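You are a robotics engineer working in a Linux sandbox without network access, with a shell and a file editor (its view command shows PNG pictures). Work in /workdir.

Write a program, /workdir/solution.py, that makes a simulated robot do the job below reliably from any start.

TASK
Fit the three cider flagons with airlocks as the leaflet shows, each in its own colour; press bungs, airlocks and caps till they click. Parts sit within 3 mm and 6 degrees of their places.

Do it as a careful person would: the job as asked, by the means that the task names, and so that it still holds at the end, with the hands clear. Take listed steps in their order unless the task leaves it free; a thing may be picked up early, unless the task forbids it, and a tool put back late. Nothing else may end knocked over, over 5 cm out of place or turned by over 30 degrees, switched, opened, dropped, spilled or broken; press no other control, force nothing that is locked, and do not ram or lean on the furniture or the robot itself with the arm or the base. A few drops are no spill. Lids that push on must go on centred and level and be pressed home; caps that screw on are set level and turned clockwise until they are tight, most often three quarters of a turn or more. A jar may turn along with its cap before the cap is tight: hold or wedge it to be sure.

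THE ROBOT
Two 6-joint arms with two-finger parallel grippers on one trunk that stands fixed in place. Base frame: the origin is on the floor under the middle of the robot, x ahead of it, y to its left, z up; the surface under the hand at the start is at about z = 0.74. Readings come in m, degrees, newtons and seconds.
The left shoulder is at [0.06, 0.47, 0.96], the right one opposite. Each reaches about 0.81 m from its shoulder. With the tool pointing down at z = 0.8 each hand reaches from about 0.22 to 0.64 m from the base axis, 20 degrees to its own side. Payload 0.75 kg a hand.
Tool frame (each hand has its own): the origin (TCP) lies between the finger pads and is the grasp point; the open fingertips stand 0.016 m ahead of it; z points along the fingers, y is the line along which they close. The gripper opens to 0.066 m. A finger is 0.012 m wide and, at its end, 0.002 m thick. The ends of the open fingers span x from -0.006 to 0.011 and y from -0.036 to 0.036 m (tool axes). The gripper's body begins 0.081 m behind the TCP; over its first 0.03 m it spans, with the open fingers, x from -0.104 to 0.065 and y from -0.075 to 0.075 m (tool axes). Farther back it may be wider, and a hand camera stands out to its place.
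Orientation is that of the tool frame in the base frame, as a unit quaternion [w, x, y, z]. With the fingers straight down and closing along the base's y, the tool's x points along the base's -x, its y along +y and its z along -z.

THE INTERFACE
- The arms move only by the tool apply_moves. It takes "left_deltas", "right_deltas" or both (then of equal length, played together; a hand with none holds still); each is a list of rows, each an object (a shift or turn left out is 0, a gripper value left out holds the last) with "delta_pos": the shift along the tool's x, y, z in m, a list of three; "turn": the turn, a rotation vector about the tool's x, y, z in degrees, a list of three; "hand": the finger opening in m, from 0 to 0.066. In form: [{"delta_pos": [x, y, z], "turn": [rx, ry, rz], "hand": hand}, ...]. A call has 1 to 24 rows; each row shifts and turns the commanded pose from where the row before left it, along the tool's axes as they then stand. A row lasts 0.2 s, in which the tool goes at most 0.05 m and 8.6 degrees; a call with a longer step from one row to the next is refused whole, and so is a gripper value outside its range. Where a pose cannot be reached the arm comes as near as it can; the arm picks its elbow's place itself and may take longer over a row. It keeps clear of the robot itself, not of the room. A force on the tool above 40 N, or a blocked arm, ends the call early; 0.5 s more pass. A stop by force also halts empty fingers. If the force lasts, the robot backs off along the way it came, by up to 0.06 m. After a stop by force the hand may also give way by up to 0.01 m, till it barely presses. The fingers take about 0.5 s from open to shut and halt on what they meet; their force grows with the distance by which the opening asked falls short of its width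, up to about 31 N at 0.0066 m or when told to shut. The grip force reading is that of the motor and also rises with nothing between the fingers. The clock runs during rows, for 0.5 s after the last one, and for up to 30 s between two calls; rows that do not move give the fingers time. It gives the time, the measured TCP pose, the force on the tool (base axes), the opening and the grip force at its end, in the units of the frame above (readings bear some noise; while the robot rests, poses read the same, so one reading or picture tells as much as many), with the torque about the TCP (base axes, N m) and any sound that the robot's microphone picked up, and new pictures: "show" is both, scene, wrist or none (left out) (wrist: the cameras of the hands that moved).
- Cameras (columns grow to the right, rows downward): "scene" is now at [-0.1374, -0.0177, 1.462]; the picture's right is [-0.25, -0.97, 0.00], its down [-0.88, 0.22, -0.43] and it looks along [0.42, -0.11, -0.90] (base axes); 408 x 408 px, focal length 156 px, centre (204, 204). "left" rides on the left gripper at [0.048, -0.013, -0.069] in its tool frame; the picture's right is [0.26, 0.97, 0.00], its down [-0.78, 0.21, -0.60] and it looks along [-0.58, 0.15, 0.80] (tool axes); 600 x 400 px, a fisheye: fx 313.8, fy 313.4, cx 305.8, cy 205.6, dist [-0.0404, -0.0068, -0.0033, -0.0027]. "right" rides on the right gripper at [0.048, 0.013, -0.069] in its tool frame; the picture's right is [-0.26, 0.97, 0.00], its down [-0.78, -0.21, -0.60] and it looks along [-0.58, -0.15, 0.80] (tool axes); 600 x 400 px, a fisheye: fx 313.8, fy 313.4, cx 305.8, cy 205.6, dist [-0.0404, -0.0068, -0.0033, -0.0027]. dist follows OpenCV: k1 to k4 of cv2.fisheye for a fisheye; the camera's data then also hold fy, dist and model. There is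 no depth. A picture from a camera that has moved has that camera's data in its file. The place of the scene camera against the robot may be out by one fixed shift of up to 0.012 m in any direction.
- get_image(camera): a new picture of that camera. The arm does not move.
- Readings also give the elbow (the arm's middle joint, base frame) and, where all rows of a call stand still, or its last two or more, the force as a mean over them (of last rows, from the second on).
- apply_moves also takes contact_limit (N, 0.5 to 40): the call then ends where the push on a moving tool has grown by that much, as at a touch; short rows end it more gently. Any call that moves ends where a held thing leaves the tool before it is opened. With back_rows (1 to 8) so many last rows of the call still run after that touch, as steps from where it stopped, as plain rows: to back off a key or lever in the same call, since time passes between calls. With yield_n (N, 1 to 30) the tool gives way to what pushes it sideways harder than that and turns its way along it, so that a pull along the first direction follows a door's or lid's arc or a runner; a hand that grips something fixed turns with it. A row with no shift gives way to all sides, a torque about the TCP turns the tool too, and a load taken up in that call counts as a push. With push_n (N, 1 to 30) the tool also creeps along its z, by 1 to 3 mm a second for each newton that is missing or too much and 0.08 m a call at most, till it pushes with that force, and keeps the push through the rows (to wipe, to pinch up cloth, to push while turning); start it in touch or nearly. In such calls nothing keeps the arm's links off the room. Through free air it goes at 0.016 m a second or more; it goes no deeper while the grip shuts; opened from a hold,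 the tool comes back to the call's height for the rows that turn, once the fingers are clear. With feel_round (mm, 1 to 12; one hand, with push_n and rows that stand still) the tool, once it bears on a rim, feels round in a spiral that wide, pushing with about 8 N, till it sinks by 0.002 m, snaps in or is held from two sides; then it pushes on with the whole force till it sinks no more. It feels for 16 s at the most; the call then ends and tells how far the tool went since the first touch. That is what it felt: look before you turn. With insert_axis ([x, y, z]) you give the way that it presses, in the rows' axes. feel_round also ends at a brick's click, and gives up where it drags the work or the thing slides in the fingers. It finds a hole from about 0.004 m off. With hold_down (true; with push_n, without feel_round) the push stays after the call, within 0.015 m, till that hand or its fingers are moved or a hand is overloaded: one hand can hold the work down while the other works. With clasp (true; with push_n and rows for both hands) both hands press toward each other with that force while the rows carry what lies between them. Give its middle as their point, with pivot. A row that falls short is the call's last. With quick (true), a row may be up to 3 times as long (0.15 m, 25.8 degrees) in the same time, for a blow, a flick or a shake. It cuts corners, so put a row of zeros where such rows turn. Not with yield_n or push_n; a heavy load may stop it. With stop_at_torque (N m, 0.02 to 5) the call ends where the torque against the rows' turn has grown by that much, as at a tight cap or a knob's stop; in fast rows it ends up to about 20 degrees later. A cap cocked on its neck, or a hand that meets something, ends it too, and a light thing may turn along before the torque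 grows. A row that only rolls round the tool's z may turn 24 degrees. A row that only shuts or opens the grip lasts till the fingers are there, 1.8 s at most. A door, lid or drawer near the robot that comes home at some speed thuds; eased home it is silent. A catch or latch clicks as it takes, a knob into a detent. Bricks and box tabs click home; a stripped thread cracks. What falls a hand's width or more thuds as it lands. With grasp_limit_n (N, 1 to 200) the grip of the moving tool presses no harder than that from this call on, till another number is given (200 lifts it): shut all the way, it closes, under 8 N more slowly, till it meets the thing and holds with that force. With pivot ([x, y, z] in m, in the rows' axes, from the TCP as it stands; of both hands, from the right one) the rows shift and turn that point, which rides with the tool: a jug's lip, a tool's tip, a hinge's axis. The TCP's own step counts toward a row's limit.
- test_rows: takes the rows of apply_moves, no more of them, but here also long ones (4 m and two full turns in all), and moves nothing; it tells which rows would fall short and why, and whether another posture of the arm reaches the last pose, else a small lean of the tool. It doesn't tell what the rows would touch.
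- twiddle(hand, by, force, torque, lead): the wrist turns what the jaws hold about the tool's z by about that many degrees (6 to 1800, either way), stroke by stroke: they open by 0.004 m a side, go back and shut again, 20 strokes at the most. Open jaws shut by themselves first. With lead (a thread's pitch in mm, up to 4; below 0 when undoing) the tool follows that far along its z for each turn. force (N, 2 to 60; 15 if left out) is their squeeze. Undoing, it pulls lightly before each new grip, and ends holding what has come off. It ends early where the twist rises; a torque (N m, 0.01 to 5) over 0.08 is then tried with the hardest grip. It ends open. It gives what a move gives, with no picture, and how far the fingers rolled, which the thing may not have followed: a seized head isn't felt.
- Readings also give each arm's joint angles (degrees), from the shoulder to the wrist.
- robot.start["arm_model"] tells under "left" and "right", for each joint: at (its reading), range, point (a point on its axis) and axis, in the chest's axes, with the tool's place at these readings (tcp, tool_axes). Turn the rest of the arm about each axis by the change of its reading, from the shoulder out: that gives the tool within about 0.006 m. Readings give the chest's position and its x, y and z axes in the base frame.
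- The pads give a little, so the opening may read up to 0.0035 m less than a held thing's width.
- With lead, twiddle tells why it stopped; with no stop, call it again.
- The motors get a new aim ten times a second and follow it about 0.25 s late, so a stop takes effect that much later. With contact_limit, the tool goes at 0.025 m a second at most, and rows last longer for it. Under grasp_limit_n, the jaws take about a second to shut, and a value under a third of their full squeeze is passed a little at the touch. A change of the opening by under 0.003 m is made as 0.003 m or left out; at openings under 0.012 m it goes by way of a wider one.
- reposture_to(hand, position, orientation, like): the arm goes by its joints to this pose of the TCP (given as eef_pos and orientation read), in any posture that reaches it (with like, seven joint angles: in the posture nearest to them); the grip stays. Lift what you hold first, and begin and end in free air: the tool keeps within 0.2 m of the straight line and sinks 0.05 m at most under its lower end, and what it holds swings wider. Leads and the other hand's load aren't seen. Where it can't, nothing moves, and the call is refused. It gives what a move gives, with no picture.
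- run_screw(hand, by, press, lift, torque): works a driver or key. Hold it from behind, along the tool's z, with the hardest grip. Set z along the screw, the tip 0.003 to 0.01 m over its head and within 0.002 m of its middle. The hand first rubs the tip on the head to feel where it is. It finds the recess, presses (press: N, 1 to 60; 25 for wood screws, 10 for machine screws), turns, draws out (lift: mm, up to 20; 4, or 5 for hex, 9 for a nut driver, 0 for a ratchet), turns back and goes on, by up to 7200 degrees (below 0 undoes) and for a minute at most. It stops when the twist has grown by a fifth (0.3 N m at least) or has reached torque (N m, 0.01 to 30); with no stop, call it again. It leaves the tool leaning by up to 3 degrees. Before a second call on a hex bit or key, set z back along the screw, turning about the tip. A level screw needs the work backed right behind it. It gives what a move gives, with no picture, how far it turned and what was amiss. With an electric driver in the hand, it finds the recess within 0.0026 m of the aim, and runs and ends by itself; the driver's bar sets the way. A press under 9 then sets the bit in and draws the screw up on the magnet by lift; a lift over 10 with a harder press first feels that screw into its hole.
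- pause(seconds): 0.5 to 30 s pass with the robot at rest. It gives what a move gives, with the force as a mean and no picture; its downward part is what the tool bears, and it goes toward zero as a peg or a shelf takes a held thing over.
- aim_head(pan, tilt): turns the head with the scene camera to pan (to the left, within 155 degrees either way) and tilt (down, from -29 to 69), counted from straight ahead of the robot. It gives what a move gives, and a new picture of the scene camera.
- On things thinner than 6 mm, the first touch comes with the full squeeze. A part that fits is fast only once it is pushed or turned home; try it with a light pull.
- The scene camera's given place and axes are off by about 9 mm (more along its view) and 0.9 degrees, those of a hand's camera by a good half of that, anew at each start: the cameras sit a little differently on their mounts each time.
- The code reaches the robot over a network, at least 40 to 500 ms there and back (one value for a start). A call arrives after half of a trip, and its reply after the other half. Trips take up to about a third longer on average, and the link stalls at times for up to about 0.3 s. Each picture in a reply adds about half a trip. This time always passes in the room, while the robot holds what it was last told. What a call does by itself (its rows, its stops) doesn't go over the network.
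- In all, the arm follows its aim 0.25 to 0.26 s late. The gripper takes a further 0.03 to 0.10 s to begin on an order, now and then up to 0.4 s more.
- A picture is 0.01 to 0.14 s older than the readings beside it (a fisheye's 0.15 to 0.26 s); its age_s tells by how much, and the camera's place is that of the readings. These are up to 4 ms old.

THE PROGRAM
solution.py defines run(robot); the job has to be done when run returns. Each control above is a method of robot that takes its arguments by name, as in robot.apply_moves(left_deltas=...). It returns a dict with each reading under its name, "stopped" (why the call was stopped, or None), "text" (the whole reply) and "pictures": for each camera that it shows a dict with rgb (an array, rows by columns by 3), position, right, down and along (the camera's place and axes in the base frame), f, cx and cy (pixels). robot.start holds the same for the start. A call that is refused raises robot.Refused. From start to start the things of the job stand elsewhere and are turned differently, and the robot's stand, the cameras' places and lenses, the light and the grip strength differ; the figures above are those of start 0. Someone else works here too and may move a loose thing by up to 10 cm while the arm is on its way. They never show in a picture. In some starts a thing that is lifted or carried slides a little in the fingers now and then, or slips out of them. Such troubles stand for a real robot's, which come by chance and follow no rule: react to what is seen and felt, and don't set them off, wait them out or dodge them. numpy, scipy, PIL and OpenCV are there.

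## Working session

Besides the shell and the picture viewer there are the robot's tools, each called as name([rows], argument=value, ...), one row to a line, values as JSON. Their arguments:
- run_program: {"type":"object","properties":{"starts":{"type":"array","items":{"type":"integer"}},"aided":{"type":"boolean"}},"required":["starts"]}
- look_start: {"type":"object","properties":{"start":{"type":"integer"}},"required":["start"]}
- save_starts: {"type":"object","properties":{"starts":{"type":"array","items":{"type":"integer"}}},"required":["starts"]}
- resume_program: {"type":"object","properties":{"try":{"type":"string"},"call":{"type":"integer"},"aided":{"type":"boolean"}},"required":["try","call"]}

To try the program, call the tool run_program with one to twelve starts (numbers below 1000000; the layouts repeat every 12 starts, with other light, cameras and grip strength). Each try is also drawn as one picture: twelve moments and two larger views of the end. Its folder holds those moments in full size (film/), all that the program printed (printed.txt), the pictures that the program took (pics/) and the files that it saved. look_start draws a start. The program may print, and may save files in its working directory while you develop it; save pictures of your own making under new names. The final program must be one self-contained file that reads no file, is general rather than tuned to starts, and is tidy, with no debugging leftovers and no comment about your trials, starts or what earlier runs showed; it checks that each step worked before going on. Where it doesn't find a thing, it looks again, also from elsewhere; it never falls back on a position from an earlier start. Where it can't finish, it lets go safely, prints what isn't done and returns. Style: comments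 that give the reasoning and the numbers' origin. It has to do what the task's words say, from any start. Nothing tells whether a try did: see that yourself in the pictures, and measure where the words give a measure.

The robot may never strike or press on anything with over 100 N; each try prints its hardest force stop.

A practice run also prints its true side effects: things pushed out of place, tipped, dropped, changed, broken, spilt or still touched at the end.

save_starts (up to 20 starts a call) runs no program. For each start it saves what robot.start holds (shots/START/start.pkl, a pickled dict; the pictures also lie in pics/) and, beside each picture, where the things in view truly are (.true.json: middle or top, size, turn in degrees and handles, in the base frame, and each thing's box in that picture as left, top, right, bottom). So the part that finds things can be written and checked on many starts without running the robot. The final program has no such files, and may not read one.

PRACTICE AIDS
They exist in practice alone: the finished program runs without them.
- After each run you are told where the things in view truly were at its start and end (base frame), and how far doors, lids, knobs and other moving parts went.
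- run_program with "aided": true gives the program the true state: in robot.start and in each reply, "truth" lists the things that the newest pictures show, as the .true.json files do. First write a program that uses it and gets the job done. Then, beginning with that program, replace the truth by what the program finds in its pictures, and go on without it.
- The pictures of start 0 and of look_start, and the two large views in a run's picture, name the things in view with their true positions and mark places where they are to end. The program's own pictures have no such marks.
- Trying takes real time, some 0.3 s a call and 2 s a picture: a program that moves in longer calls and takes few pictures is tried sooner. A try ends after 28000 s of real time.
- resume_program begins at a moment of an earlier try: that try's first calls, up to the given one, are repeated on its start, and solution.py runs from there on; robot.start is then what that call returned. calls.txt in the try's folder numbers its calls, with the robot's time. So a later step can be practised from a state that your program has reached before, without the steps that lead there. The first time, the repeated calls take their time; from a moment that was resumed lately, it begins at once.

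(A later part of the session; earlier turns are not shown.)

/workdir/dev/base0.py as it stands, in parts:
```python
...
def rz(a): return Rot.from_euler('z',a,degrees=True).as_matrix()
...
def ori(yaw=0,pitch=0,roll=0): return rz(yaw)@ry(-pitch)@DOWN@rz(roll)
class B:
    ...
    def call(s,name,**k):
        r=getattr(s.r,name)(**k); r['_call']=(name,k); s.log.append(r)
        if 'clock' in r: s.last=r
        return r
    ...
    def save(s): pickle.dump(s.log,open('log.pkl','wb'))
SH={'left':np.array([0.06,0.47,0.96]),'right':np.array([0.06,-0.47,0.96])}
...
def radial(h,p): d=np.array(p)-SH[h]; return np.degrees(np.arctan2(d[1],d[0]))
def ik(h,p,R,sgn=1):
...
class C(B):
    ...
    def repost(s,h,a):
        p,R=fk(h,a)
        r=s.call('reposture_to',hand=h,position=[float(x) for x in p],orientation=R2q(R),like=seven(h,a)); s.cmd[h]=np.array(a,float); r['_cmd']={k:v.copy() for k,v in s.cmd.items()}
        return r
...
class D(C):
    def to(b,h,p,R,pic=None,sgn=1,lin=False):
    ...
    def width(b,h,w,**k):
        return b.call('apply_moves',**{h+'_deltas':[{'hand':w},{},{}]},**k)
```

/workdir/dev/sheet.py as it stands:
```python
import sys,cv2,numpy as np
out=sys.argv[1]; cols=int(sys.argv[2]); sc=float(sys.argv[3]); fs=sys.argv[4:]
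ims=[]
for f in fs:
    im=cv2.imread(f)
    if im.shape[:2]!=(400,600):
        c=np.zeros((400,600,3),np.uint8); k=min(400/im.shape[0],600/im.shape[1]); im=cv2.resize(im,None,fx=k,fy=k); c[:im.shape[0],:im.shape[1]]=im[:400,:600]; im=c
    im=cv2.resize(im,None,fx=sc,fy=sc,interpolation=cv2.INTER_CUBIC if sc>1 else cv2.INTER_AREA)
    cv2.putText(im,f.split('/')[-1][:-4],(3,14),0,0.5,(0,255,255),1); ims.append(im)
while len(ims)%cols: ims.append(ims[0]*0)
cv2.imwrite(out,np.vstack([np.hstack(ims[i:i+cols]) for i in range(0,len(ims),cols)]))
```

View /workdir/start0/pics/000_scene.png

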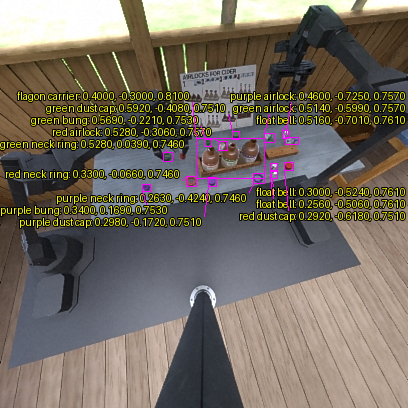

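```bash
cd /workdir; ls v runs/007_start12 runs/007_start12/pics runs/004_start0/pics; cat dev/t1.py; cat solution.py | tail -40; python3 - <<'E'
import json
for s in range(12):
    d=json.load(open(f'shots/{s}/pics/000_scene.true.json'))
    if s==0: print(json.dumps(d)[:1500])
E
```

```text
runs/004_start0/pics:
000_left.json
000_left.png
000_right.json
000_right.png
000_scene.json
000_scene.png
065_right.json
065_right.png
069_right.json
069_right.png
074_right.json
074_right.png
080_right.json
080_right.png
085_right.json
085_right.png
089_right.json
089_right.png
095_right.json
095_right.png
100_right.json
100_right.png
105_right.json
105_right.png
111_right.json
111_right.png
115_right.json
115_right.png
120_right.json
120_right.png
126_right.json
126_right.png
130_right.json
130_right.png
135_right.json
135_right.png
141_right.json
141_right.png
145_right.json
145_right.png
150_right.json
150_right.png
154_right.json
154_right.png
160_right.json
160_right.png
164_right.json
164_right.png
168_right.json
168_right.png

runs/007_start12:
calls.txt
film
film.png
log.pkl
pics
printed.txt
solution.py

runs/007_start12/pics:
000_left.json
000_left.png
000_right.json
000_right.png
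000_scene.json
000_scene.png
005_right.json
005_right.png
007_right.json
007_right.png
009_right.json
009_right.png
011_right.json
011_right.png
014_right.json
014_right.png
016_right.json
016_right.png
018_right.json
018_right.png
021_right.json
021_right.png
023_right.json
023_right.png
026_right.json
026_right.png
028_right.json
028_right.png
031_right.json
031_right.png
033_right.json
033_right.png
036_right.json
036_right.png
038_right.json
038_right.png
040_right.json
040_right.png
043_right.json
043_right.png
045_right.json
045_right.png
048_right.json
048_right.png
050_right.json
050_right.png
057_right.json
057_right.png
059_right.json
059_right.png
062_right.json
062_right.png
064_right.json
064_right.png
067_right.json
067_right.png

v:
a.png
b.png
lefts.png
rights.png
scenes.png
import sys,pickle; sys.path.insert(0,'dev')
from vis0 import *
np.set_printoptions(precision=2,suppress=True,linewidth=170)
S={'ring':Solid([(19,-6),(28,-6),(28,6),(19,6)],(2,3)),
'bung':Solid([(4.7,-13),(10,-13),(11.5,-11),(11.5,3),(18,3),(18,13),(6,13),(4.7,11.5)],(5,)),
'cap':Solid([(0,-11.5),(20.3,-11.5),(20.3,10.5),(19.3,11.5),(0,11.5)],(3,)),
'bell':Solid([(0,-21.5),(11,-21.5),(11,19.5),(9,21.5),(0,21.5)],(3,)),
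'airlock':Solid([(0,-35),(3.7,-35),(4.7,-34),(4.7,-17),(8.2,-17),(8.2,-12),(17,-4),(17,1),(0,1)],()),}
def things(r):
    for t in r['truth']:
        k=t['name'].split()[-1]
        if k in S:
            y=np.radians(t['yaw'])
            yield k,t['name'].split()[0],np.array(t['centre']),(np.array([0,0,1.]) if k!='airlock' else np.array([np.sin(y),-np.cos(y),0])),t
if __name__=='__main__':
  out=[]
  for run in ('004','006'):
    L=pickle.load(open(f'runs/{run}_start0/log.pkl','rb'))
    for r in L[1:]:
        for h,pic in (r.get('pictures') or {}).items():
            v=View(pic)
            for k,c,p,a,t in things(r):
                if np.linalg.norm(p-v.t)<0.17 and v.inside(v.project(p),30):
                    if k=='airlock':
                        fs=[fit(v,S[k],c,p,Rot.from_euler('z',y,degrees=True).apply(a),sa=0.2,reaches=(25,16,12,8,5,3,2,2)) for y in (0,90,180,270)]
                        j=np.argmax([f['q'] if f else 0 for f in fs]); f=fs[j]; print('j',j)
                    else: f=fit(v,S[k],c,p,a,reaches=(25,16,12,8,5,3,2,2))
                    if not f: continue
                    print(k,c,(f['pos']-p)*1000,f['axis'],round(f['q'],2),round(f['rms'],2))
                    u=v.project(f['pos']); w=int(0.04/np.linalg.norm(p-v.t)*314*(1 if k=='airlock' else 0.8)); o=(u-w).astype(int)
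                    im=cv2.copyMakeBorder(pic['rgb'][...,::-1],300,300,300,300,0)[o[1]+300:o[1]+300+2*w,o[0]+300:o[0]+300+2*w]
                    im=cv2.resize(im,(360,360),interpolation=cv2.INTER_CUBIC); draw(im,f['m'],f['good'],180/w,o); out.append(im)
  while len(out)%5: out.append(out[0]*0)
  cv2.imwrite('v/a.png',np.vstack([np.hstack(out[i:i+5]) for i in range(0,len(out),5)]))
        return r
    def jmove(s,h,qs,hold=0,**k):
        rows=[]; a=s.cmd[h]
        for q in qs:
            p0,R0=fk(h,a); p1,R1=fk(h,q)
            rows.append({'delta_pos':[float(x) for x in R0.T@(p1-p0)],'turn':[float(x) for x in Rot.from_matrix(R0.T@R1).as_rotvec(degrees=True)]}); a=np.array(q,float)
        rows+=[{}]*hold
        k[h+'_deltas']=rows; r=s.call('apply_moves',**k); s.cmd[h]=a; r['_cmd']={k:v.copy() for k,v in s.cmd.items()}
        return r
    def rep(s,h,tag=''):
        r=s.last; q=readq(r,h); p,R=s.pose(h)
        print(tag,'t',r['clock'],'q-cmd',(q-s.cmd[h]).round(2),'dp',((p-fk(h,s.cmd[h])[0])*1000).round(1),r.get(h+'_mean force',r[h+'_ft_force']),r[h+'_wrist_torque'],r['stopped'] or '')
class D(C):
    def to(b,h,p,R,pic=None,sgn=1,lin=False):
        a=ik(h,p,R,sgn); a0=b.cmd[h]
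        assert np.isfinite(a).all(),(p,)
        p0,R0=fk(h,a0)
        n=int(max(2,np.abs(a-a0).max()/5,np.linalg.norm(np.array(p)-p0)/0.025)+1)
        qs=[a0+(a-a0)*(i+1)/n for i in range(n)]
        for i in range(0,n,20): b.jmove(h,qs[i:i+20],2)
        b.rep(h,str(a.round(0)))
        if pic: b.call('get_image',camera=pic)
    def width(b,h,w,**k):
        return b.call('apply_moves',**{h+'_deltas':[{'hand':w},{},{}]},**k)
def run(robot):
    b=D(robot)
    h='right'
    b.repost('left',ik('left',[0.40,0.3,1.05],ori(-20,20)));b.rep('left')
    b.repost(h,ik(h,[0.36,-0.40,1.0],ori(10,0)));b.rep(h)
    for w in (0.066,0.05,0.034,0.02,0.0,0.066):
        b.width(h,w); b.call('get_image',camera=h); print(b.last['right_width'])
    for p,o in [([0.36,-0.41,0.93],ori(10,25)),([0.38,-0.41,0.925],ori(10,40)),([0.38,-0.41,0.98],ori(10,20)),([0.38,-0.30,0.98],ori(28,20)),([0.38,-0.30,0.925],ori(28,40)),([0.39,-0.2,0.93],ori(39,35)),([0.39,-0.2,1.0],ori(39,10)),([0.5,-0.1,0.95],ori(39,20)),([0.5,-0.07,0.86],ori(42,20)),([0.49,-0.065,0.80],ori(43,25)),([0.49,-0.065,0.80],ori(43,40)),([0.5,-0.1,1.0],ori(39,20)),([0.4,-0.3,1.12],ori(26,0)),([0.3,-0.3,1.12],ori(35,-10))]:
        b.to(h,p,o,h)
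    # the left gripper, lying level under the right camera
    b.to(h,[0.33,-0.45,1.1],ori(0,0))
    b.repost('left',ik('left',[0.56,-0.10,0.93],ori(-48.7,90),-1));b.rep('left')
    b.to(h,[0.43,-0.08,1.12],ori(46,15))
    for roll in (0,45,90,135,170):
        b.to('left',[0.56,-0.10,0.93],ori(-48.7,90,roll),h,-1)
    b.save()
{"time_s": 0.0, "things": [{"name": "red neck ring", "centre": [0.33, -0.066, 0.746], "size": [0.056, 0.056, 0.012], "yaw": 128.0, "tilt": 0, "foot_top_z": [0.74, 0.752], "box": [186, 176, 196, 186]}, {"name": "float bell", "centre": [0.3, -0.524, 0.761], "size": [0.022, 0.022, 0.043], "yaw": 119.0, "tilt": 0, "foot_top_z": [0.74, 0.783], "box": [270, 163, 277, 171]}, {"name": "green neck ring", "centre": [0.528, 0.039, 0.746], "size": [0.056, 0.056, 0.012], "yaw": -149.0, "tilt": 0, "foot_top_z": [0.74, 0.752], "box": [163, 152, 172, 161]}, {"name": "float bell", "centre": [0.256, -0.506, 0.761], "size": [0.022, 0.022, 0.043], "yaw": -14.0, "tilt": 0, "foot_top_z": [0.74, 0.783], "box": [270, 170, 277, 178]}, {"name": "purple neck ring", "centre": [0.263, -0.424, 0.746], "size": [0.056, 0.056, 0.012], "yaw": -10.0, "tilt": 0, "foot_top_z": [0.74, 0.752], "box": [253, 173, 264, 183]}, {"name": "float bell", "centre": [0.516, -0.701, 0.761], "size": [0.022, 0.022, 0.043], "yaw": 3.0, "tilt": 0, "foot_top_z": [0.74, 0.783], "box": [282, 130, 288, 138]}, {"name": "red bung", "centre": [0.499, -0.054, 0.753], "size": [0.036, 0.036, 0.026], "yaw": -123.0, "tilt": 0, "foot_top_z": [0.74, 0.766]}, {"name": "red airlock", "centre": [0.528, -0.306, 0.757], "size": [0.034, 0.034, 0.07], "yaw": -53.0, "tilt": 90, "foot_top_z": [0.74, 0.774], "box": [218, 141, 227, 150]}, {"name": "red dust cap", "centre": [0.292, -0.618, 0.751], "size": [0.041, 0.041, 0.023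], "yaw": -7.0, "tilt": 0, "fo
```

```bash
cd /workdir; P=runs/007_start12/pics; python3 dev/sheet.py v/a.png 3 1 $P/018_right.png $P/021_right.png $P/026_right.png $P/028_right.png $P/038_right.png $P/048_right.png; python3 - <<'E'
import json,numpy as np
import matplotlib
E
python3 - <<'E'
import json,numpy as np,cv2
ims=[]
col={'red':(0,0,255),'green':(0,160,0),'purple':(200,0,160),'float':(90,90,90)}
for s in range(12):
    d=json.load(open(f'shots/{s}/pics/000_scene.true.json'))['things']
    im=np.full((330,600,3),255,np.uint8)
    f=lambda p:(int(300-p[1]*370),int(330-p[0]*370))
    for sh in (0.47,-0.47):
        cv2.circle(im,f((0.06,sh)),int(.55*370),(200,200,200),1); cv2.circle(im,f((0.06,sh)),4,(0,0,0),-1)
    for t in d:
        n=t['name']; c=t['centre']
        k=n.split()[-1]
        if k in('ring','bung','cap','bell'):
            cv2.circle(im,f(c),int(t['size'][0]/2*370),col[n.split()[0]],{'ring':2,'bung':-1,'cap':1,'bell':-1}[k])
        elif k=='airlock':
            y=np.radians(t['yaw']); a=np.array([np.cos(y),np.sin(y),0])
            cv2.line(im,f(c),f(np.array(c)+a*.035),col[n.split()[0]],2); cv2.line(im,f(c),f(np.array(c)-a*.025),col[n.split()[0]],9)
        else:
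            y=np.radians(t['yaw']); R=np.array([[np.cos(y),-np.sin(y)],[np.sin(y),np.cos(y)]])
            P=[f(np.array(c[:2])+R@(np.array(t['size'][:2])*q/2)) for q in ((1,1),(1,-1),(-1,-1),(-1,1))]
            cv2.polylines(im,[np.array(P)],True,(0,100,150),1)
            if s==0: print(t)
    cv2.putText(im,f'{s} n={len(d)}',(5,20),0,.6,(0,0,0)); cv2.rectangle(im,(0,0),(599,329),(0,0,0)); ims.append(im)
cv2.imwrite('v/b.png',np.vstack([np.hstack(ims[i:i+3]) for i in range(0,12,3)]))
E
```

```text
{'name': 'flagon carrier', 'centre': [0.4, -0.3, 0.81], 'size': [0.35, 0.116, 0.14], 'yaw': -90.0, 'tilt': 0, 'foot_top_z': [0.74, 0.88], 'box': [196, 138, 264, 178]}Traceback (most recent call last):
  File "<stdin>", line 2, in <module>
ModuleNotFoundError: No module named 'matplotlib'
```

View /workdir/v/a.png

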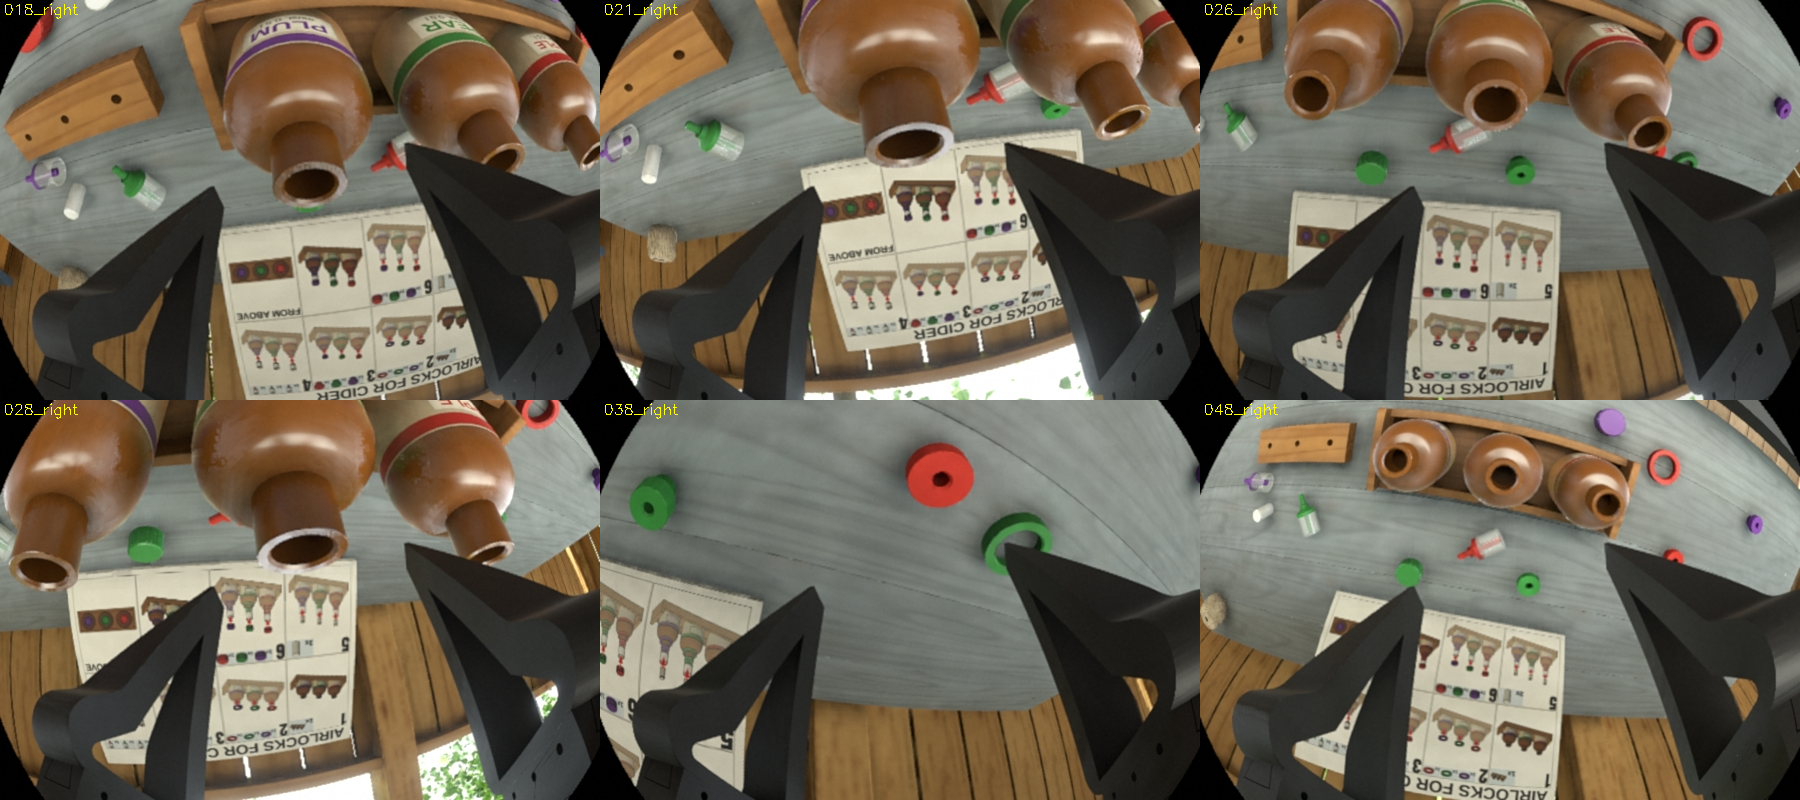

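View /workdir/v/b.png

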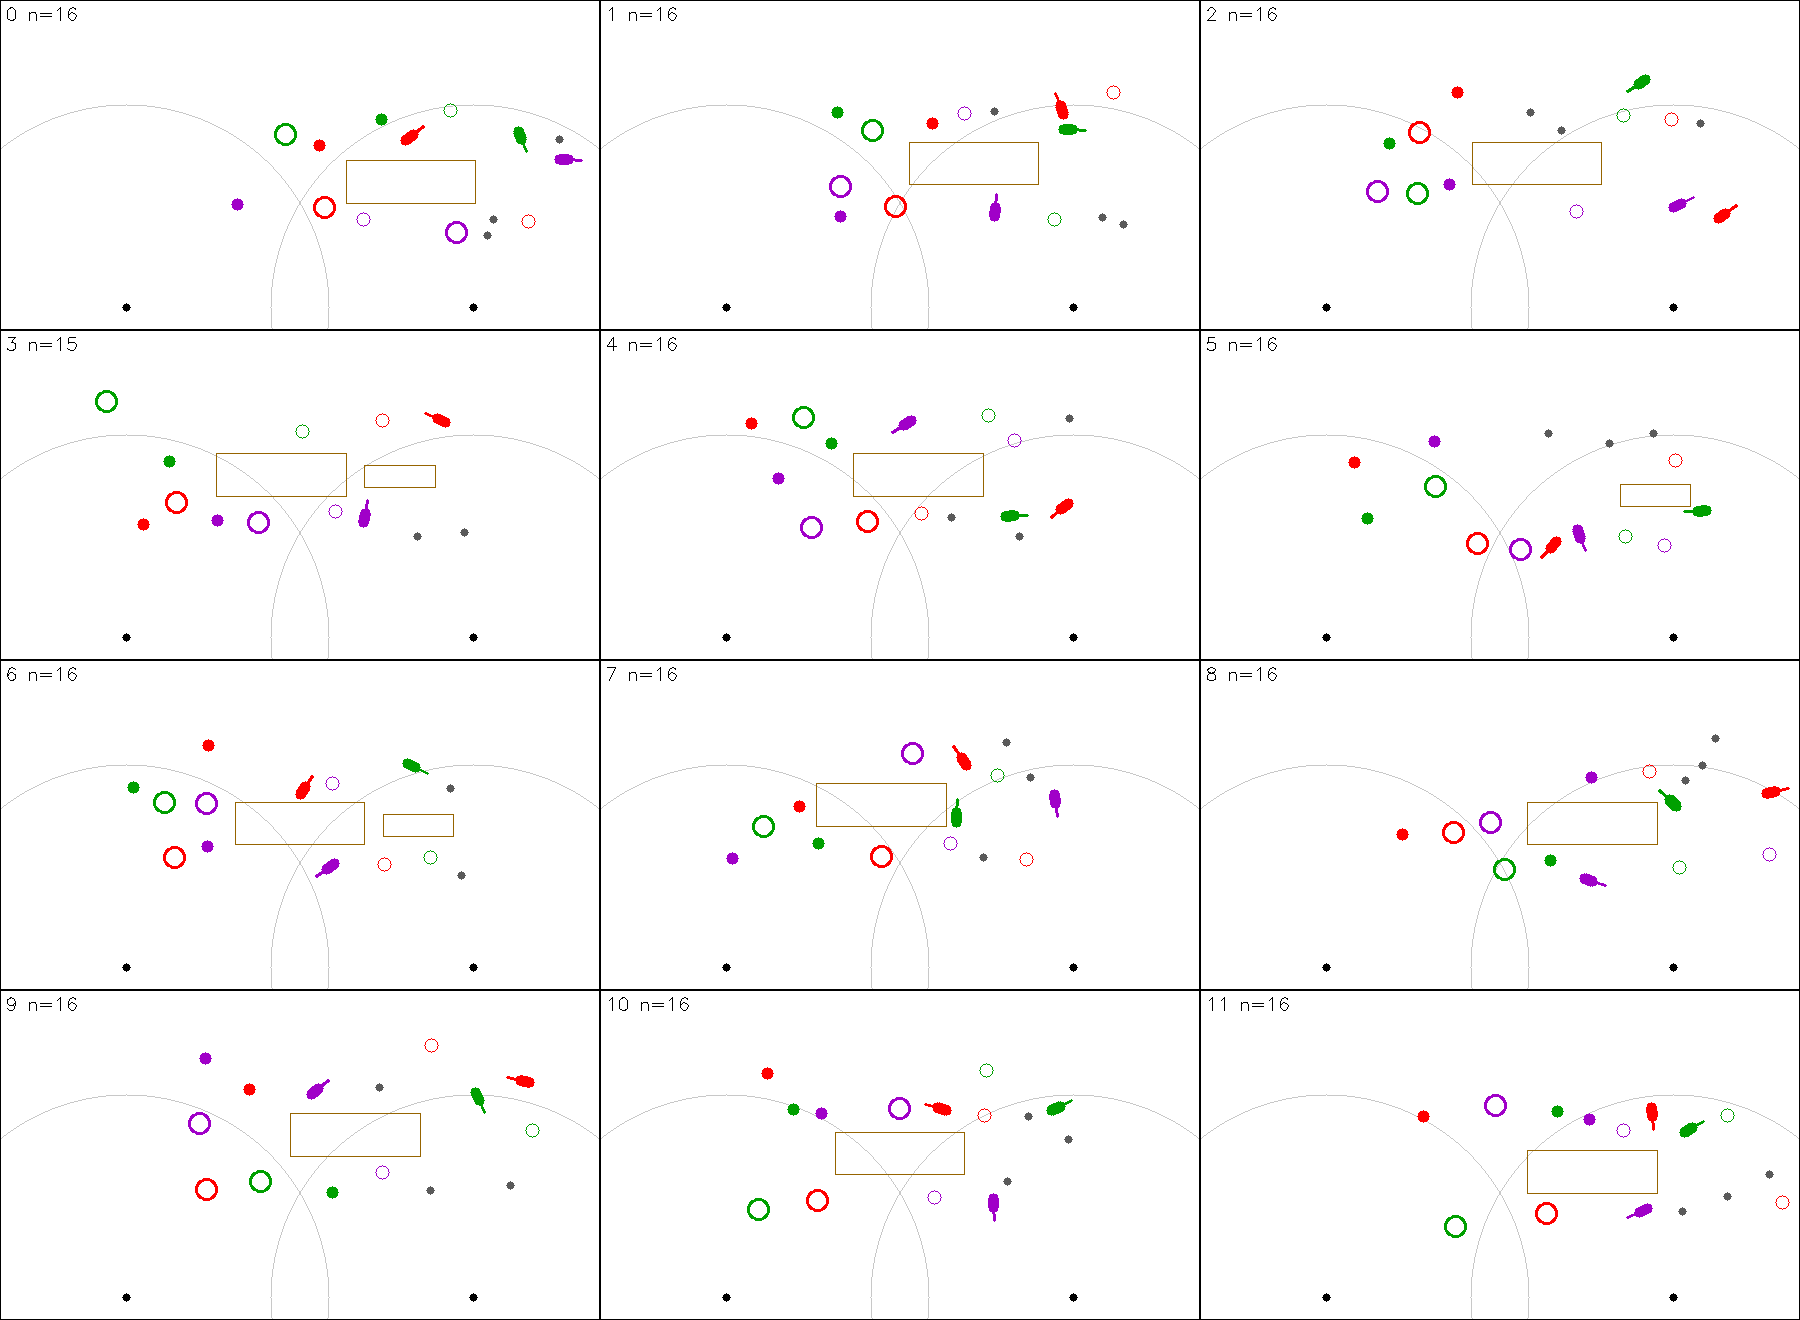

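```bash
cd /workdir; python3 - <<'E'
import cv2,numpy as np,pickle
L=pickle.load(open('runs/007_start12/log.pkl','rb'))
ims=[];w=None
for r in L[1:]:
    w=r.get('right_width',w)
    if r.get('pictures'):
        ims.append(cv2.resize((255*(r['pictures']['right']['rgb'][100:400,150:480,::-1]/255.)**0.6).astype(np.uint8),None,fx=1.8,fy=1.8,interpolation=cv2.INTER_CUBIC)); print(w)
    if len(ims)==6: break
cv2.imwrite('v/a.png',np.vstack([np.hstack(ims[:3]),np.hstack(ims[3:])]))
E
```

```text
0.0659
0.05
0.0338
0.0202
0.0
0.0659
```

View /workdir/v/a.png

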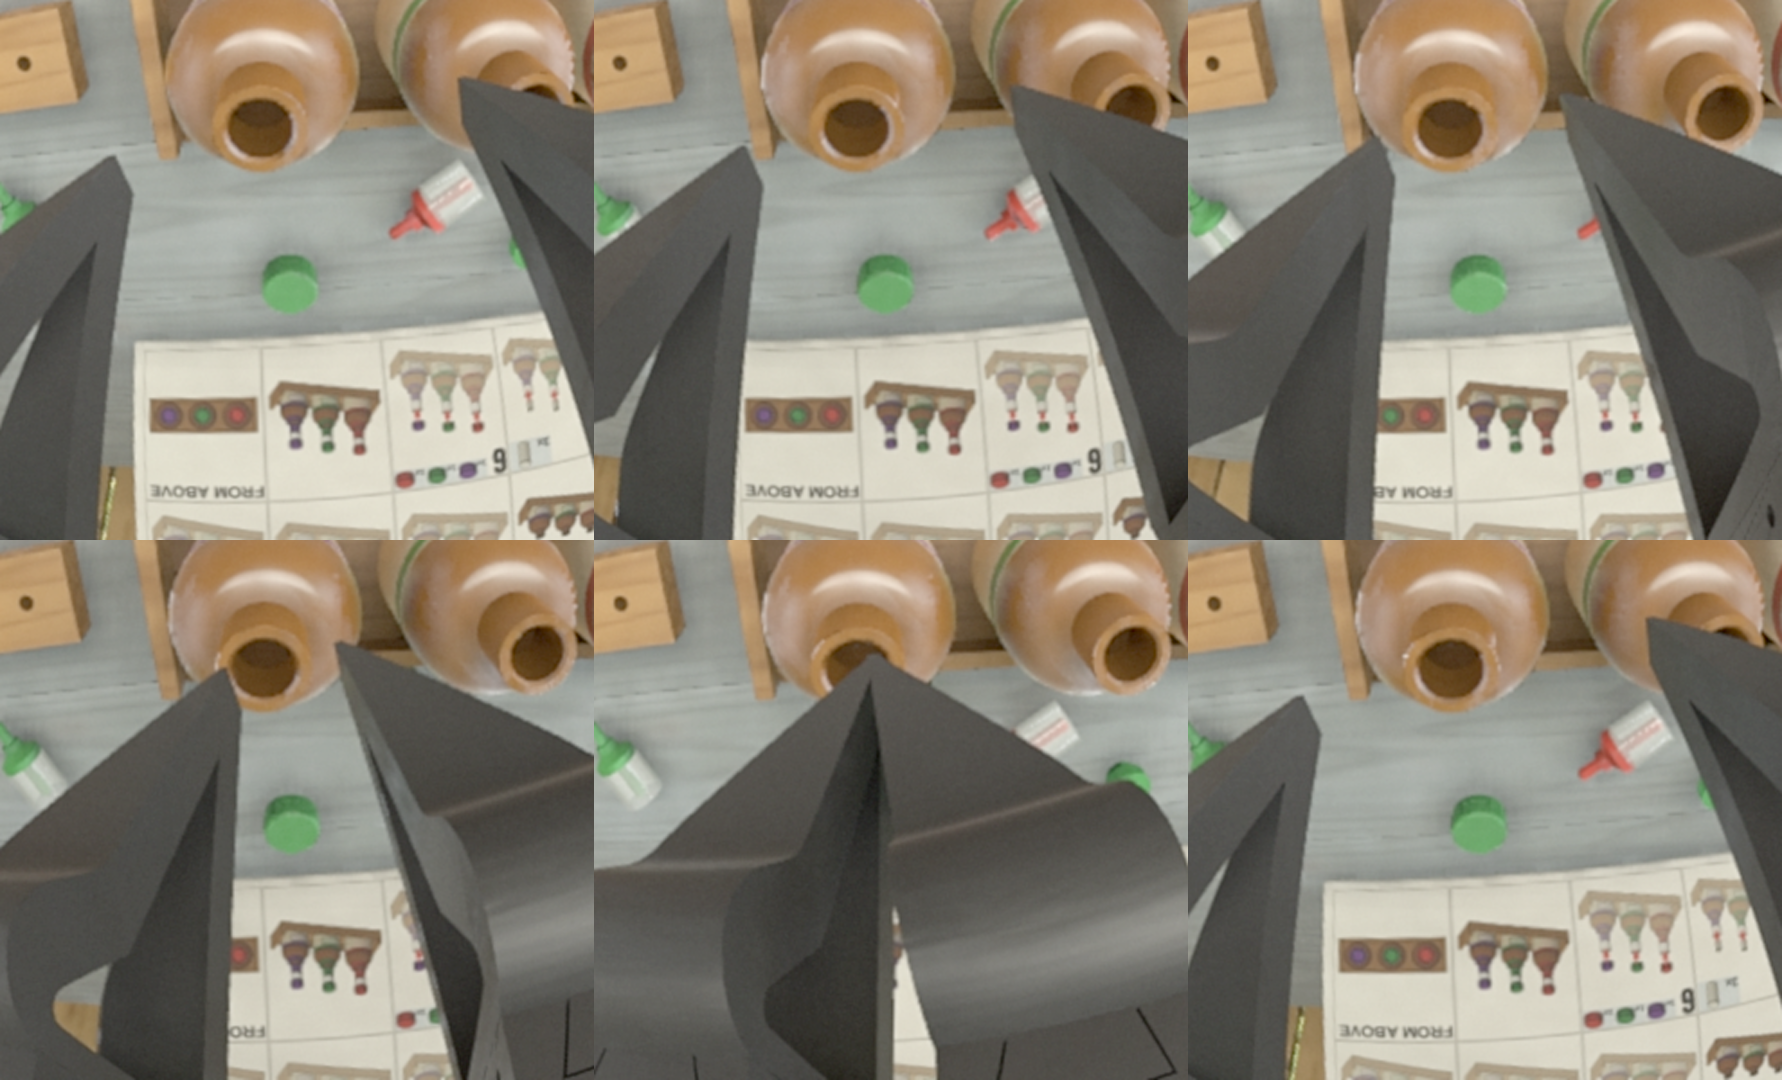

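```bash
cd /workdir; cat dev/base0.py > solution.py; cat >> solution.py <<'E'
LO=np.array([-170,-100,6,-170,15,-172]); HI=np.array([170,66,170,170,122,172])
def okik(h,p,R):
    with np.errstate(all='ignore'): a=ik(h,p,R)
    return np.isfinite(a).all() and (a>LO).all() and (a<HI).all() and a[2]>35
def run(robot):
    b=D(robot); rng=np.random.default_rng(int(abs(robot.start['left_eef_pos'][0])*1e4))
    def pol(h,bear,r,z,pitch,yawk=1,roll=0):
        s=1 if h=='right' else -1; t=np.radians(s*bear)
        return np.array([SH[h][0]+r*np.cos(t),SH[h][1]+r*np.sin(t),z]),ori(s*bear*yawk,pitch,s*roll)
    for h in ('left','right'): b.repost(h,ik(h,*pol(h,-20,0.33,1.12,-10)))
    T={}
    def note():
        for t in b.log[-1]['truth']: T[t['name']+(str(np.round(t['centre'],2)) if 'bell' in t['name'] else '')]=t
    for h in ('right','left'):
        s=1 if h=='right' else -1
        for i,k in enumerate([(-20,.33,1.12,-10),(15,.33,1.12,-10),(55,.36,1.12,-10,.6),(45,.5,1.08,10),(15,.5,1.08,10),(-15,.5,1.08,10)]):
            b.to(h,*pol(h,*k),pic=h); note()
            if i==1:
                b.width(h,0.03); b.call('get_image',camera=h); b.width(h,0.066)
        c=np.array(T['flagon carrier']['centre']); F=np.array([c[0],c[1]-s*0.11,0.88])
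        b.to(h,*pol(h,15,.45,1.1,10))
        y=radial(h,F)
        for dz,pitch,dy,roll in ((.13,10,0,0),(.07,25,0,0),(.07,45,-25,0),(.09,25,0,55),(.09,25,0,-55),(.13,30,0,-120),(.13,40,25,0)):
            p=F+[0,0,dz]; R=ori(y+s*dy,pitch,s*roll)
            for back in (0,0.03,0.06,0.09,0.12,0.15):
                q=p-back*rz(y)[:,0]
                if okik(h,q,R): b.to(h,q,R,pic=h); break
        b.to(h,*pol(h,15,.45,1.1,10))
        n=0
        for t in list(T.values()):
            p=np.array(t['centre']); d=p-c
            if t['name'].split()[-1] not in('ring','bung','cap','bell','airlock') or n>=2: continue
            if not(d[1]>0.3 or (d[1]<-0.3 and abs(d[0])>0.08)) or d[0]>0.13: continue
            q=np.array([p[0],p[1],0.85]); R=ori(radial(h,p),25)
            if okik(h,q,R) and okik(h,q+[0,0,.2],R):
                b.to(h,q+[0,0,.2],R); b.to(h,q+[0,0,.1],R); b.to(h,q,R,pic=h); b.to(h,q+[0,0,.1],R); b.to(h,q+[0,0,.2],R); n+=1
        b.to(h,*pol(h,15,.45,1.12,10)); b.to(h,*pol(h,-20,0.33,1.12,-10))
    b.save(); print('.\n'*60)
E
```

```text
(no output)
```

run_program(starts=[0,1,2,3,4,5,6,7,8,9,10,11], aided=true)

```text
start 0: the program ran to its end; ended at 149 s after 80 calls; force stops 0; side effects: none; picture: runs/008_start0/film.png
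truly, at the start (base frame, m): red neck ring middle [0.33, -0.066, 0.746], turned 128.0 degrees; float bell middle [0.3, -0.524, 0.761], turned 119.0 degrees; green neck ring middle [0.528, 0.039, 0.746], turned -149.0 degrees; float bell middle [0.256, -0.506, 0.761], turned -14.0 degrees; purple neck ring middle [0.263, -0.424, 0.746], turned -10.0 degrees; float bell middle [0.516, -0.701, 0.761], turned 3.0 degrees; red bung middle [0.499, -0.054, 0.753], turned -123.0 degrees; red airlock middle [0.528, -0.306, 0.757], turned -53.0 degrees; red dust cap middle [0.292, -0.618, 0.751], turned -7.0 degrees; green bung middle [0.569, -0.221, 0.753], turned 10.0 degrees; green airlock middle [0.514, -0.599, 0.757], turned -160.0 degrees; green dust cap middle [0.592, -0.408, 0.751], turned -29.0 degrees; purple bung middle [0.34, 0.169, 0.753], turned 45.0 degrees; purple airlock middle [0.46, -0.725, 0.757], turned -94.0 degrees; purple dust cap middle [0.298, -0.172, 0.751], turned -130.0 degrees; flagon carrier middle [0.4, -0.3, 0.81], turned -90.0 degrees
truly, at the end (base frame, m): red neck ring middle [0.33, -0.066, 0.746], turned 128.0 degrees; float bell middle [0.3, -0.524, 0.761], turned 119.0 degrees; green neck ring middle [0.528, 0.039, 0.746], turned -149.0 degrees; float bell middle [0.256, -0.506, 0.761], turned -14.0 degrees; purple neck ring middle [0.263, -0.424, 0.746], turned -10.0 degrees; float bell middle [0.516, -0.701, 0.761], turned 3.0 degrees; red bung middle [0.499, -0.054, 0.753], turned -123.0 degrees; red airlock middle [0.528, -0.306, 0.757], turned -53.0 degrees; red dust cap middle [0.292, -0.618, 0.751], turned -7.0 degrees; green bung middle [0.569, -0.221, 0.753], turned 10.0 degrees; green airlock middle [0.514, -0.599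, 0.757], turned -160.0 degrees; green dust cap middle [0.592, -0.408, 0.751], turned -29.0 degrees; purple bung middle [0.34, 0.169, 0.753], turned 45.0 degrees; purple airlock middle [0.46, -0.725, 0.757], turned -94.0 degrees; purple dust cap middle [0.298, -0.172, 0.751], turned -130.0 degrees; airlock stand middle [0.395, -0.62, 0.753], turned -90.0 degrees
] [-0.01, 0.17, -0.03] 
[15. 23. 55.  0. 92. -0.] t 97.7 q-cmd [-0.2   0.66  0.61 -0.   -0.27  0.  ] dp [ 0.6 -1.3 -9.4] [6.41, 1.56, 6.08] [-0.09, 0.28, -0.03] 
[-15.  12.  67.   0.  91.  -0.] t 101.0 q-cmd [ 0.1   2.72 -0.56  0.1   0.55 -0.2 ] dp [  5.6  -0.9 -18.5] [16.0, -3.75, 7.19] [0.1, 0.26, 0.01] 
[-63.  40.  54.  -0.  61.  -0.] t 106.1 q-cmd [0.14 0.22 1.29 0.   0.19 0.  ] dp [ -1.3   5.4 -10.4] [-8.48, 16.49, -2.02] [0.15, 0.14, 0.01] 
[-69.  47.  49.  30.  48. -44.] t 109.0 q-cmd [ 0.09  0.27  1.06 -0.53  0.09  0.43] dp [ -1.8   3.9 -11.3] [-6.99, 18.96, -0.75] [0.11, 0.13, 0.05] 
[-63.  40.  50.  -0.  65. -55.] t 111.4 q-cmd [-0.26  2.93  0.24  0.1  -0.07 -0.  ] dp [ -2.7  -0.4 -32.8] [7.62, -16.22, -0.58] [-0.19, -0.19, -0.04] 
[-63.  40.  50.   0.  65.  55.] t 118.0 q-cmd [-0.06  2.73  0.54  0.1  -0.07 -0.5 ] dp [ -1.4   1.2 -32.1] [5.54, -10.41, -1.18] [-0.23, -0.03, 0.04] 
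[-63.  35.  52.   0.  63. 120.] t 121.8 q-cmd [-0.06  2.85  0.3   0.2   0.05 -0.4 ] dp [  0.1  -0.4 -33. ] [10.17, -19.54, 1.9] [0.27, 0.17, 0.0] 
[-57.  40.  48. -23.  59.  37.] t 126.4 q-cmd [-0.13  0.42  0.59  0.17  0.4   0.5 ] dp [-2.7  1.6 -9.8] [-9.87, 14.38, -2.8] [0.29, 0.06, -0.13] 
[-15.  12.  67.   0.  91.  -0.] t 131.5 q-cmd [-0.3   2.22  0.14 -0.   -0.25 -0.  ] dp [  4.4  -3.4 -18.1] [13.54, -3.91, 4.0] [-0.14, -0.24, -0.02] 
[-47.  -6. 102.   0.  59.  -0.] t 134.6 q-cmd [ 0.17  1.65  0.42 -0.    0.23  0.  ] dp [  0.8   0.8 -14.2] [8.49, -8.33, 3.54] [0.17, 0.19, 0.04] 
[-47.  -1. 116.   0.  39.  -0.] t 136.6 q-cmd [-0.13  0.12 -0.25  0.1   0.43 -0.2 ] dp [-0.8  0.1 -0.1] [1.42, -0.62, 5.01] [0.16, 0.26, 0.01] 
[-47.  11. 124.   0.  20.  -0.] t 138.6 q-cmd [-0.13  0.34 -0.64  0.1   0.71 -0.2 ] dp [ 0.7 -1.3  0.3] [1.95, -1.31, 4.95] [0.19, 0.24, 0.04] 
[-47.  -1. 116.   0.  39.  -0.] t 140.6 q-cmd [-0.03  1.82  0.45  0.1   0.63 -0.1 ] dp [ -3.8   3.9 -16.4] [-0.58, -0.69, -7.03] [-0.17, -0.21, -0.01] 
[-47.  -6. 102.   0.  59.  -0.] t 142.4 q-cmd [-0.13  1.95  1.02  0.2  -0.07 -0.2 ] dp [ -1.2   1.  -20.6] [-0.15, -0.61, -6.77] [-0.15, -0.22, 0.04] 
[-15.  13.  62.   0.  95.  -0.] t 145.6 q-cmd [-0.1  -0.32  1.42 -0.1  -0.21  0.1 ] dp [-3.5  0.1 -5.3] [-11.82, 3.5, -8.03] [-0.08, -0.06, 0.02] 
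[ 20.   2.  77.  -0. 111.   0.] t 148.8 q-cmd [ 0.4   1.98 -0.15 -0.1  -0.24  0.2 ] dp [  5.4   3.6 -11.2] [12.63, 4.08, 5.57] [0.08, -0.23, 0.01] 
.
.
.
.
.
.
.
.
.
.
.
.
.
.
.
.
.
.
.
.
.
.
.
.
.
.
.
.
.
.
.
.
.
.
.
.
.
.
.
.
.
.
.
.
.
.
.
.
.
.
.
.
.
.
.
.
.
.
.
.

start 1: the program ran to its end; ended at 168 s after 82 calls; force stops 0; side effects: none; picture: runs/008_start1/film.png
truly, at the start (base frame, m): red neck ring middle [0.334, 0.011, 0.746], turned 142.0 degrees; float bell middle [0.303, -0.546, 0.761], turned -2.0 degrees; green neck ring middle [0.54, 0.075, 0.746], turned 138.0 degrees; float bell middle [0.59, -0.256, 0.761], turned -161.0 degrees; purple neck ring middle [0.388, 0.161, 0.746], turned -54.0 degrees; float bell middle [0.286, -0.604, 0.761], turned -96.0 degrees; red bung middle [0.558, -0.089, 0.753], turned -50.0 degrees; red airlock middle [0.606, -0.433, 0.757], turned 21.0 degrees; red dust cap middle [0.641, -0.577, 0.751], turned 155.0 degrees; green bung middle [0.589, 0.168, 0.753], turned -10.0 degrees; green airlock middle [0.541, -0.466, 0.757], turned -94.0 degrees; green dust cap middle [0.3, -0.417, 0.751], turned -174.0 degrees; purple bung middle [0.306, 0.16, 0.753], turned 153.0 degrees; purple airlock middle [0.331, -0.257, 0.757], turned -5.0 degrees; purple dust cap middle [0.586, -0.173, 0.751], turned -101.0 degrees; flagon carrier middle [0.45, -0.2, 0.81], turned -90.0 degrees
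truly, at the end (base frame, m): red neck ring middle [0.334, 0.011, 0.746], turned 142.0 degrees; float bell middle [0.303, -0.546, 0.761], turned -2.0 degrees; green neck ring middle [0.54, 0.075, 0.746], turned 138.0 degrees; float bell middle [0.59, -0.256, 0.761], turned -161.0 degrees; purple neck ring middle [0.388, 0.161, 0.746], turned -54.0 degrees; float bell middle [0.286, -0.604, 0.761], turned -96.0 degrees; red bung middle [0.558, -0.089, 0.753], turned -50.0 degrees; red airlock middle [0.606, -0.433, 0.757], turned 21.0 degrees; red dust cap middle [0.641, -0.577, 0.751], turned 155.0 degrees; green bung middle [0.589, 0.168, 0.753], turned -10.0 degrees; green airlock middle [0.541, -0.466, 0.757], turned -94.0 degrees; green dust cap middle [0.3, -0.417, 0.751], turned -174.0 degrees; purple bung middle [0.306, 0.16, 0.753], turned 153.0 degrees; purple airlock middle [0.331, -0.257, 0.757], turned -5.0 degrees; purple dust cap middle [0.586, -0.173, 0.751], turned -101.0 degrees; airlock stand middle [0.417, -0.529, 0.753], turned -98.0 degrees
 [-0.22, -0.19, 0.0] 
[-55.  40.  50.   0.  65.  55.] t 121.9 q-cmd [-0.15  2.43  0.44  0.1   0.03 -0.1 ] dp [ -2.3   0.9 -28.9] [3.13, -4.86, -1.92] [0.22, 0.05, 0.0] 
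[-55.  35.  52.   0.  63. 120.] t 126.2 q-cmd [-0.15  3.15 -0.2   0.3   0.35 -0.4 ] dp [  0.2  -1.  -33.4] [6.46, -9.7, -1.8] [-0.2, -0.19, 0.03] 
[-49.  40.  48. -23.  59.  37.] t 131.3 q-cmd [-0.13  0.72  0.08  0.37  0.4  -0.  ] dp [-1.8  0.1 -9.6] [-9.76, 10.88, -2.42] [0.28, 0.12, -0.09] 
[-15.  12.  67.   0.  91.  -0.] t 136.6 q-cmd [ 0.    2.12  0.14 -0.   -0.05  0.5 ] dp [  4.   -1.7 -17.4] [13.31, -3.94, 3.99] [-0.13, -0.26, -0.04] 
[-43.   1.  94.   0.  60.  -0.] t 139.9 q-cmd [0.19 1.97 0.39 0.1  0.24 0.1 ] dp [  1.4   0.8 -18.2] [8.94, -7.69, 2.89] [0.26, 0.19, -0.05] 
[-43.   6. 108.   0.  41.   0.] t 142.1 q-cmd [-0.01 -0.13  0.46  0.2   0.16 -0.2 ] dp [-1.7  2.6 -1.9] [0.59, -0.33, 4.51] [0.22, 0.23, -0.01] 
[-43.  16. 115.   0.  23.  -0.] t 144.1 q-cmd [ 0.19 -0.03  0.28 -0.    0.25  0.2 ] dp [-1.1  2.7 -1.4] [0.95, -1.24, 4.19] [0.22, 0.2, -0.05] 
[-43.   6. 108.   0.  41.   0.] t 146.8 q-cmd [-0.01  2.07  0.66 -0.1   0.06  0.3 ] dp [ -4.    3.2 -20.4] [0.13, -0.66, -6.25] [-0.22, -0.16, 0.01] 
[-43.   1.  94.   0.  60.  -0.] t 149.1 q-cmd [-0.11  2.27  0.59 -0.   -0.06  0.2 ] dp [ -0.5  -1.3 -21.7] [0.91, -0.99, -5.94] [-0.21, -0.15, -0.02] 
[-52.  -9. 105.   0.  58.  -0.] t 151.1 q-cmd [-0.03  1.91 -0.24  0.2   0.63 -0.2 ] dp [  1.1  -0.8 -13.1] [6.48, -7.47, 3.19] [0.25, 0.16, 0.04] 
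[-52.  -3. 120.   0.  39.  -0.] t 153.4 q-cmd [-0.03  0.02 -0.14  0.1   0.62  0.1 ] dp [-0.9  1.1 -0.3] [-0.28, -0.7, 4.42] [0.27, 0.15, -0.01] 
[-52.   9. 128.   0.  19.  -0.] t 155.6 q-cmd [-0.03  0.15 -0.31  0.3   0.66 -0.2 ] dp [-0.2  0.7 -0.3] [1.17, -0.63, 4.32] [0.25, 0.18, -0.01] 
[-52.  -3. 120.   0.  39.  -0.] t 158.3 q-cmd [-0.03  1.92  0.76 -0.1   0.02  0.4 ] dp [ -4.    3.7 -18. ] [-0.01, -1.06, -6.63] [-0.26, -0.17, 0.0] 
[-52.  -9. 105.   0.  58.  -0.] t 160.4 q-cmd [-0.13  1.71  0.86 -0.1   0.23  0.3 ] dp [ -2.2   0.5 -17.5] [0.69, -1.7, -5.2] [-0.23, -0.09, -0.01] 
[-15.  13.  62.   0.  95.  -0.] t 164.0 q-cmd [-0.2  -0.12  1.32 -0.2  -0.61  0.1 ] dp [-2.  -1.6 -5.6] [-11.71, 3.17, -8.0] [-0.09, -0.27, -0.02] 
[ 20.   2.  77.  -0. 111.   0.] t 167.4 q-cmd [-0.1   1.68  0.35  0.   -0.44  0.3 ] dp [  4.6   0.9 -11.4] [11.32, 3.47, 4.11] [0.15, -0.25, -0.03] 
.
.
.
.
.
.
.
.
.
.
.
.
.
.
.
.
.
.
.
.
.
.
.
.
.
.
.
.
.
.
.
.
.
.
.
.
.
.
.
.
.
.
.
.
.
.
.
.
.
.
.
.
.
.
.
.
.
.
.
.

start 2: the program ran to its end; ended at 165 s after 94 calls; force stops 0; side effects: none; picture: runs/008_start2/film.png
truly, at the start (base frame, m): red neck ring middle [0.534, 0.217, 0.746], turned 115.0 degrees; float bell middle [0.587, -0.083, 0.761], turned -38.0 degrees; green neck ring middle [0.37, 0.222, 0.746], turned -85.0 degrees; float bell middle [0.538, -0.166, 0.761], turned 156.0 degrees; purple neck ring middle [0.373, 0.331, 0.746], turned -167.0 degrees; float bell middle [0.557, -0.541, 0.761], turned 138.0 degrees; red bung middle [0.641, 0.114, 0.753], turned -44.0 degrees; red airlock middle [0.316, -0.61, 0.757], turned -54.0 degrees; red dust cap middle [0.57, -0.464, 0.751], turned -29.0 degrees; green bung middle [0.504, 0.299, 0.753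], turned -75.0 degrees; green airlock middle [0.664, -0.374, 0.757], turned 125.0 degrees; green dust cap middle [0.58, -0.334, 0.751], turned -67.0 degrees; purple bung middle [0.392, 0.136, 0.753], turned 136.0 degrees; purple airlock middle [0.342, -0.491, 0.757], turned -64.0 degrees; purple dust cap middle [0.319, -0.206, 0.751], turned -135.0 degrees; flagon carrier middle [0.45, -0.1, 0.81], turned -90.0 degrees
truly, at the end (base frame, m): red neck ring middle [0.534, 0.217, 0.746], turned 115.0 degrees; float bell middle [0.587, -0.083, 0.761], turned -38.0 degrees; green neck ring middle [0.37, 0.222, 0.746], turned -85.0 degrees; float bell middle [0.538, -0.166, 0.761], turned 156.0 degrees; purple neck ring middle [0.373, 0.331, 0.746], turned -167.0 degrees; float bell middle [0.557, -0.541, 0.761], turned 138.0 degrees; red bung middle [0.641, 0.114, 0.753], turned -44.0 degrees; red airlock middle [0.316, -0.61, 0.757], turned -54.0 degrees; red dust cap middle [0.57, -0.464, 0.751], turned -29.0 degrees; green bung middle [0.504, 0.299, 0.753], turned -75.0 degrees; green airlock middle [0.664, -0.374, 0.757], turned 125.0 degrees; green dust cap middle [0.58, -0.334, 0.751], turned -67.0 degrees; purple bung middle [0.392, 0.136, 0.753], turned 136.0 degrees; purple airlock middle [0.342, -0.491, 0.757], turned -64.0 degrees; purple dust cap middle [0.319, -0.206, 0.751], turned -135.0 degrees; airlock stand middle [0.445, -0.42, 0.753], turned -90.0 degrees
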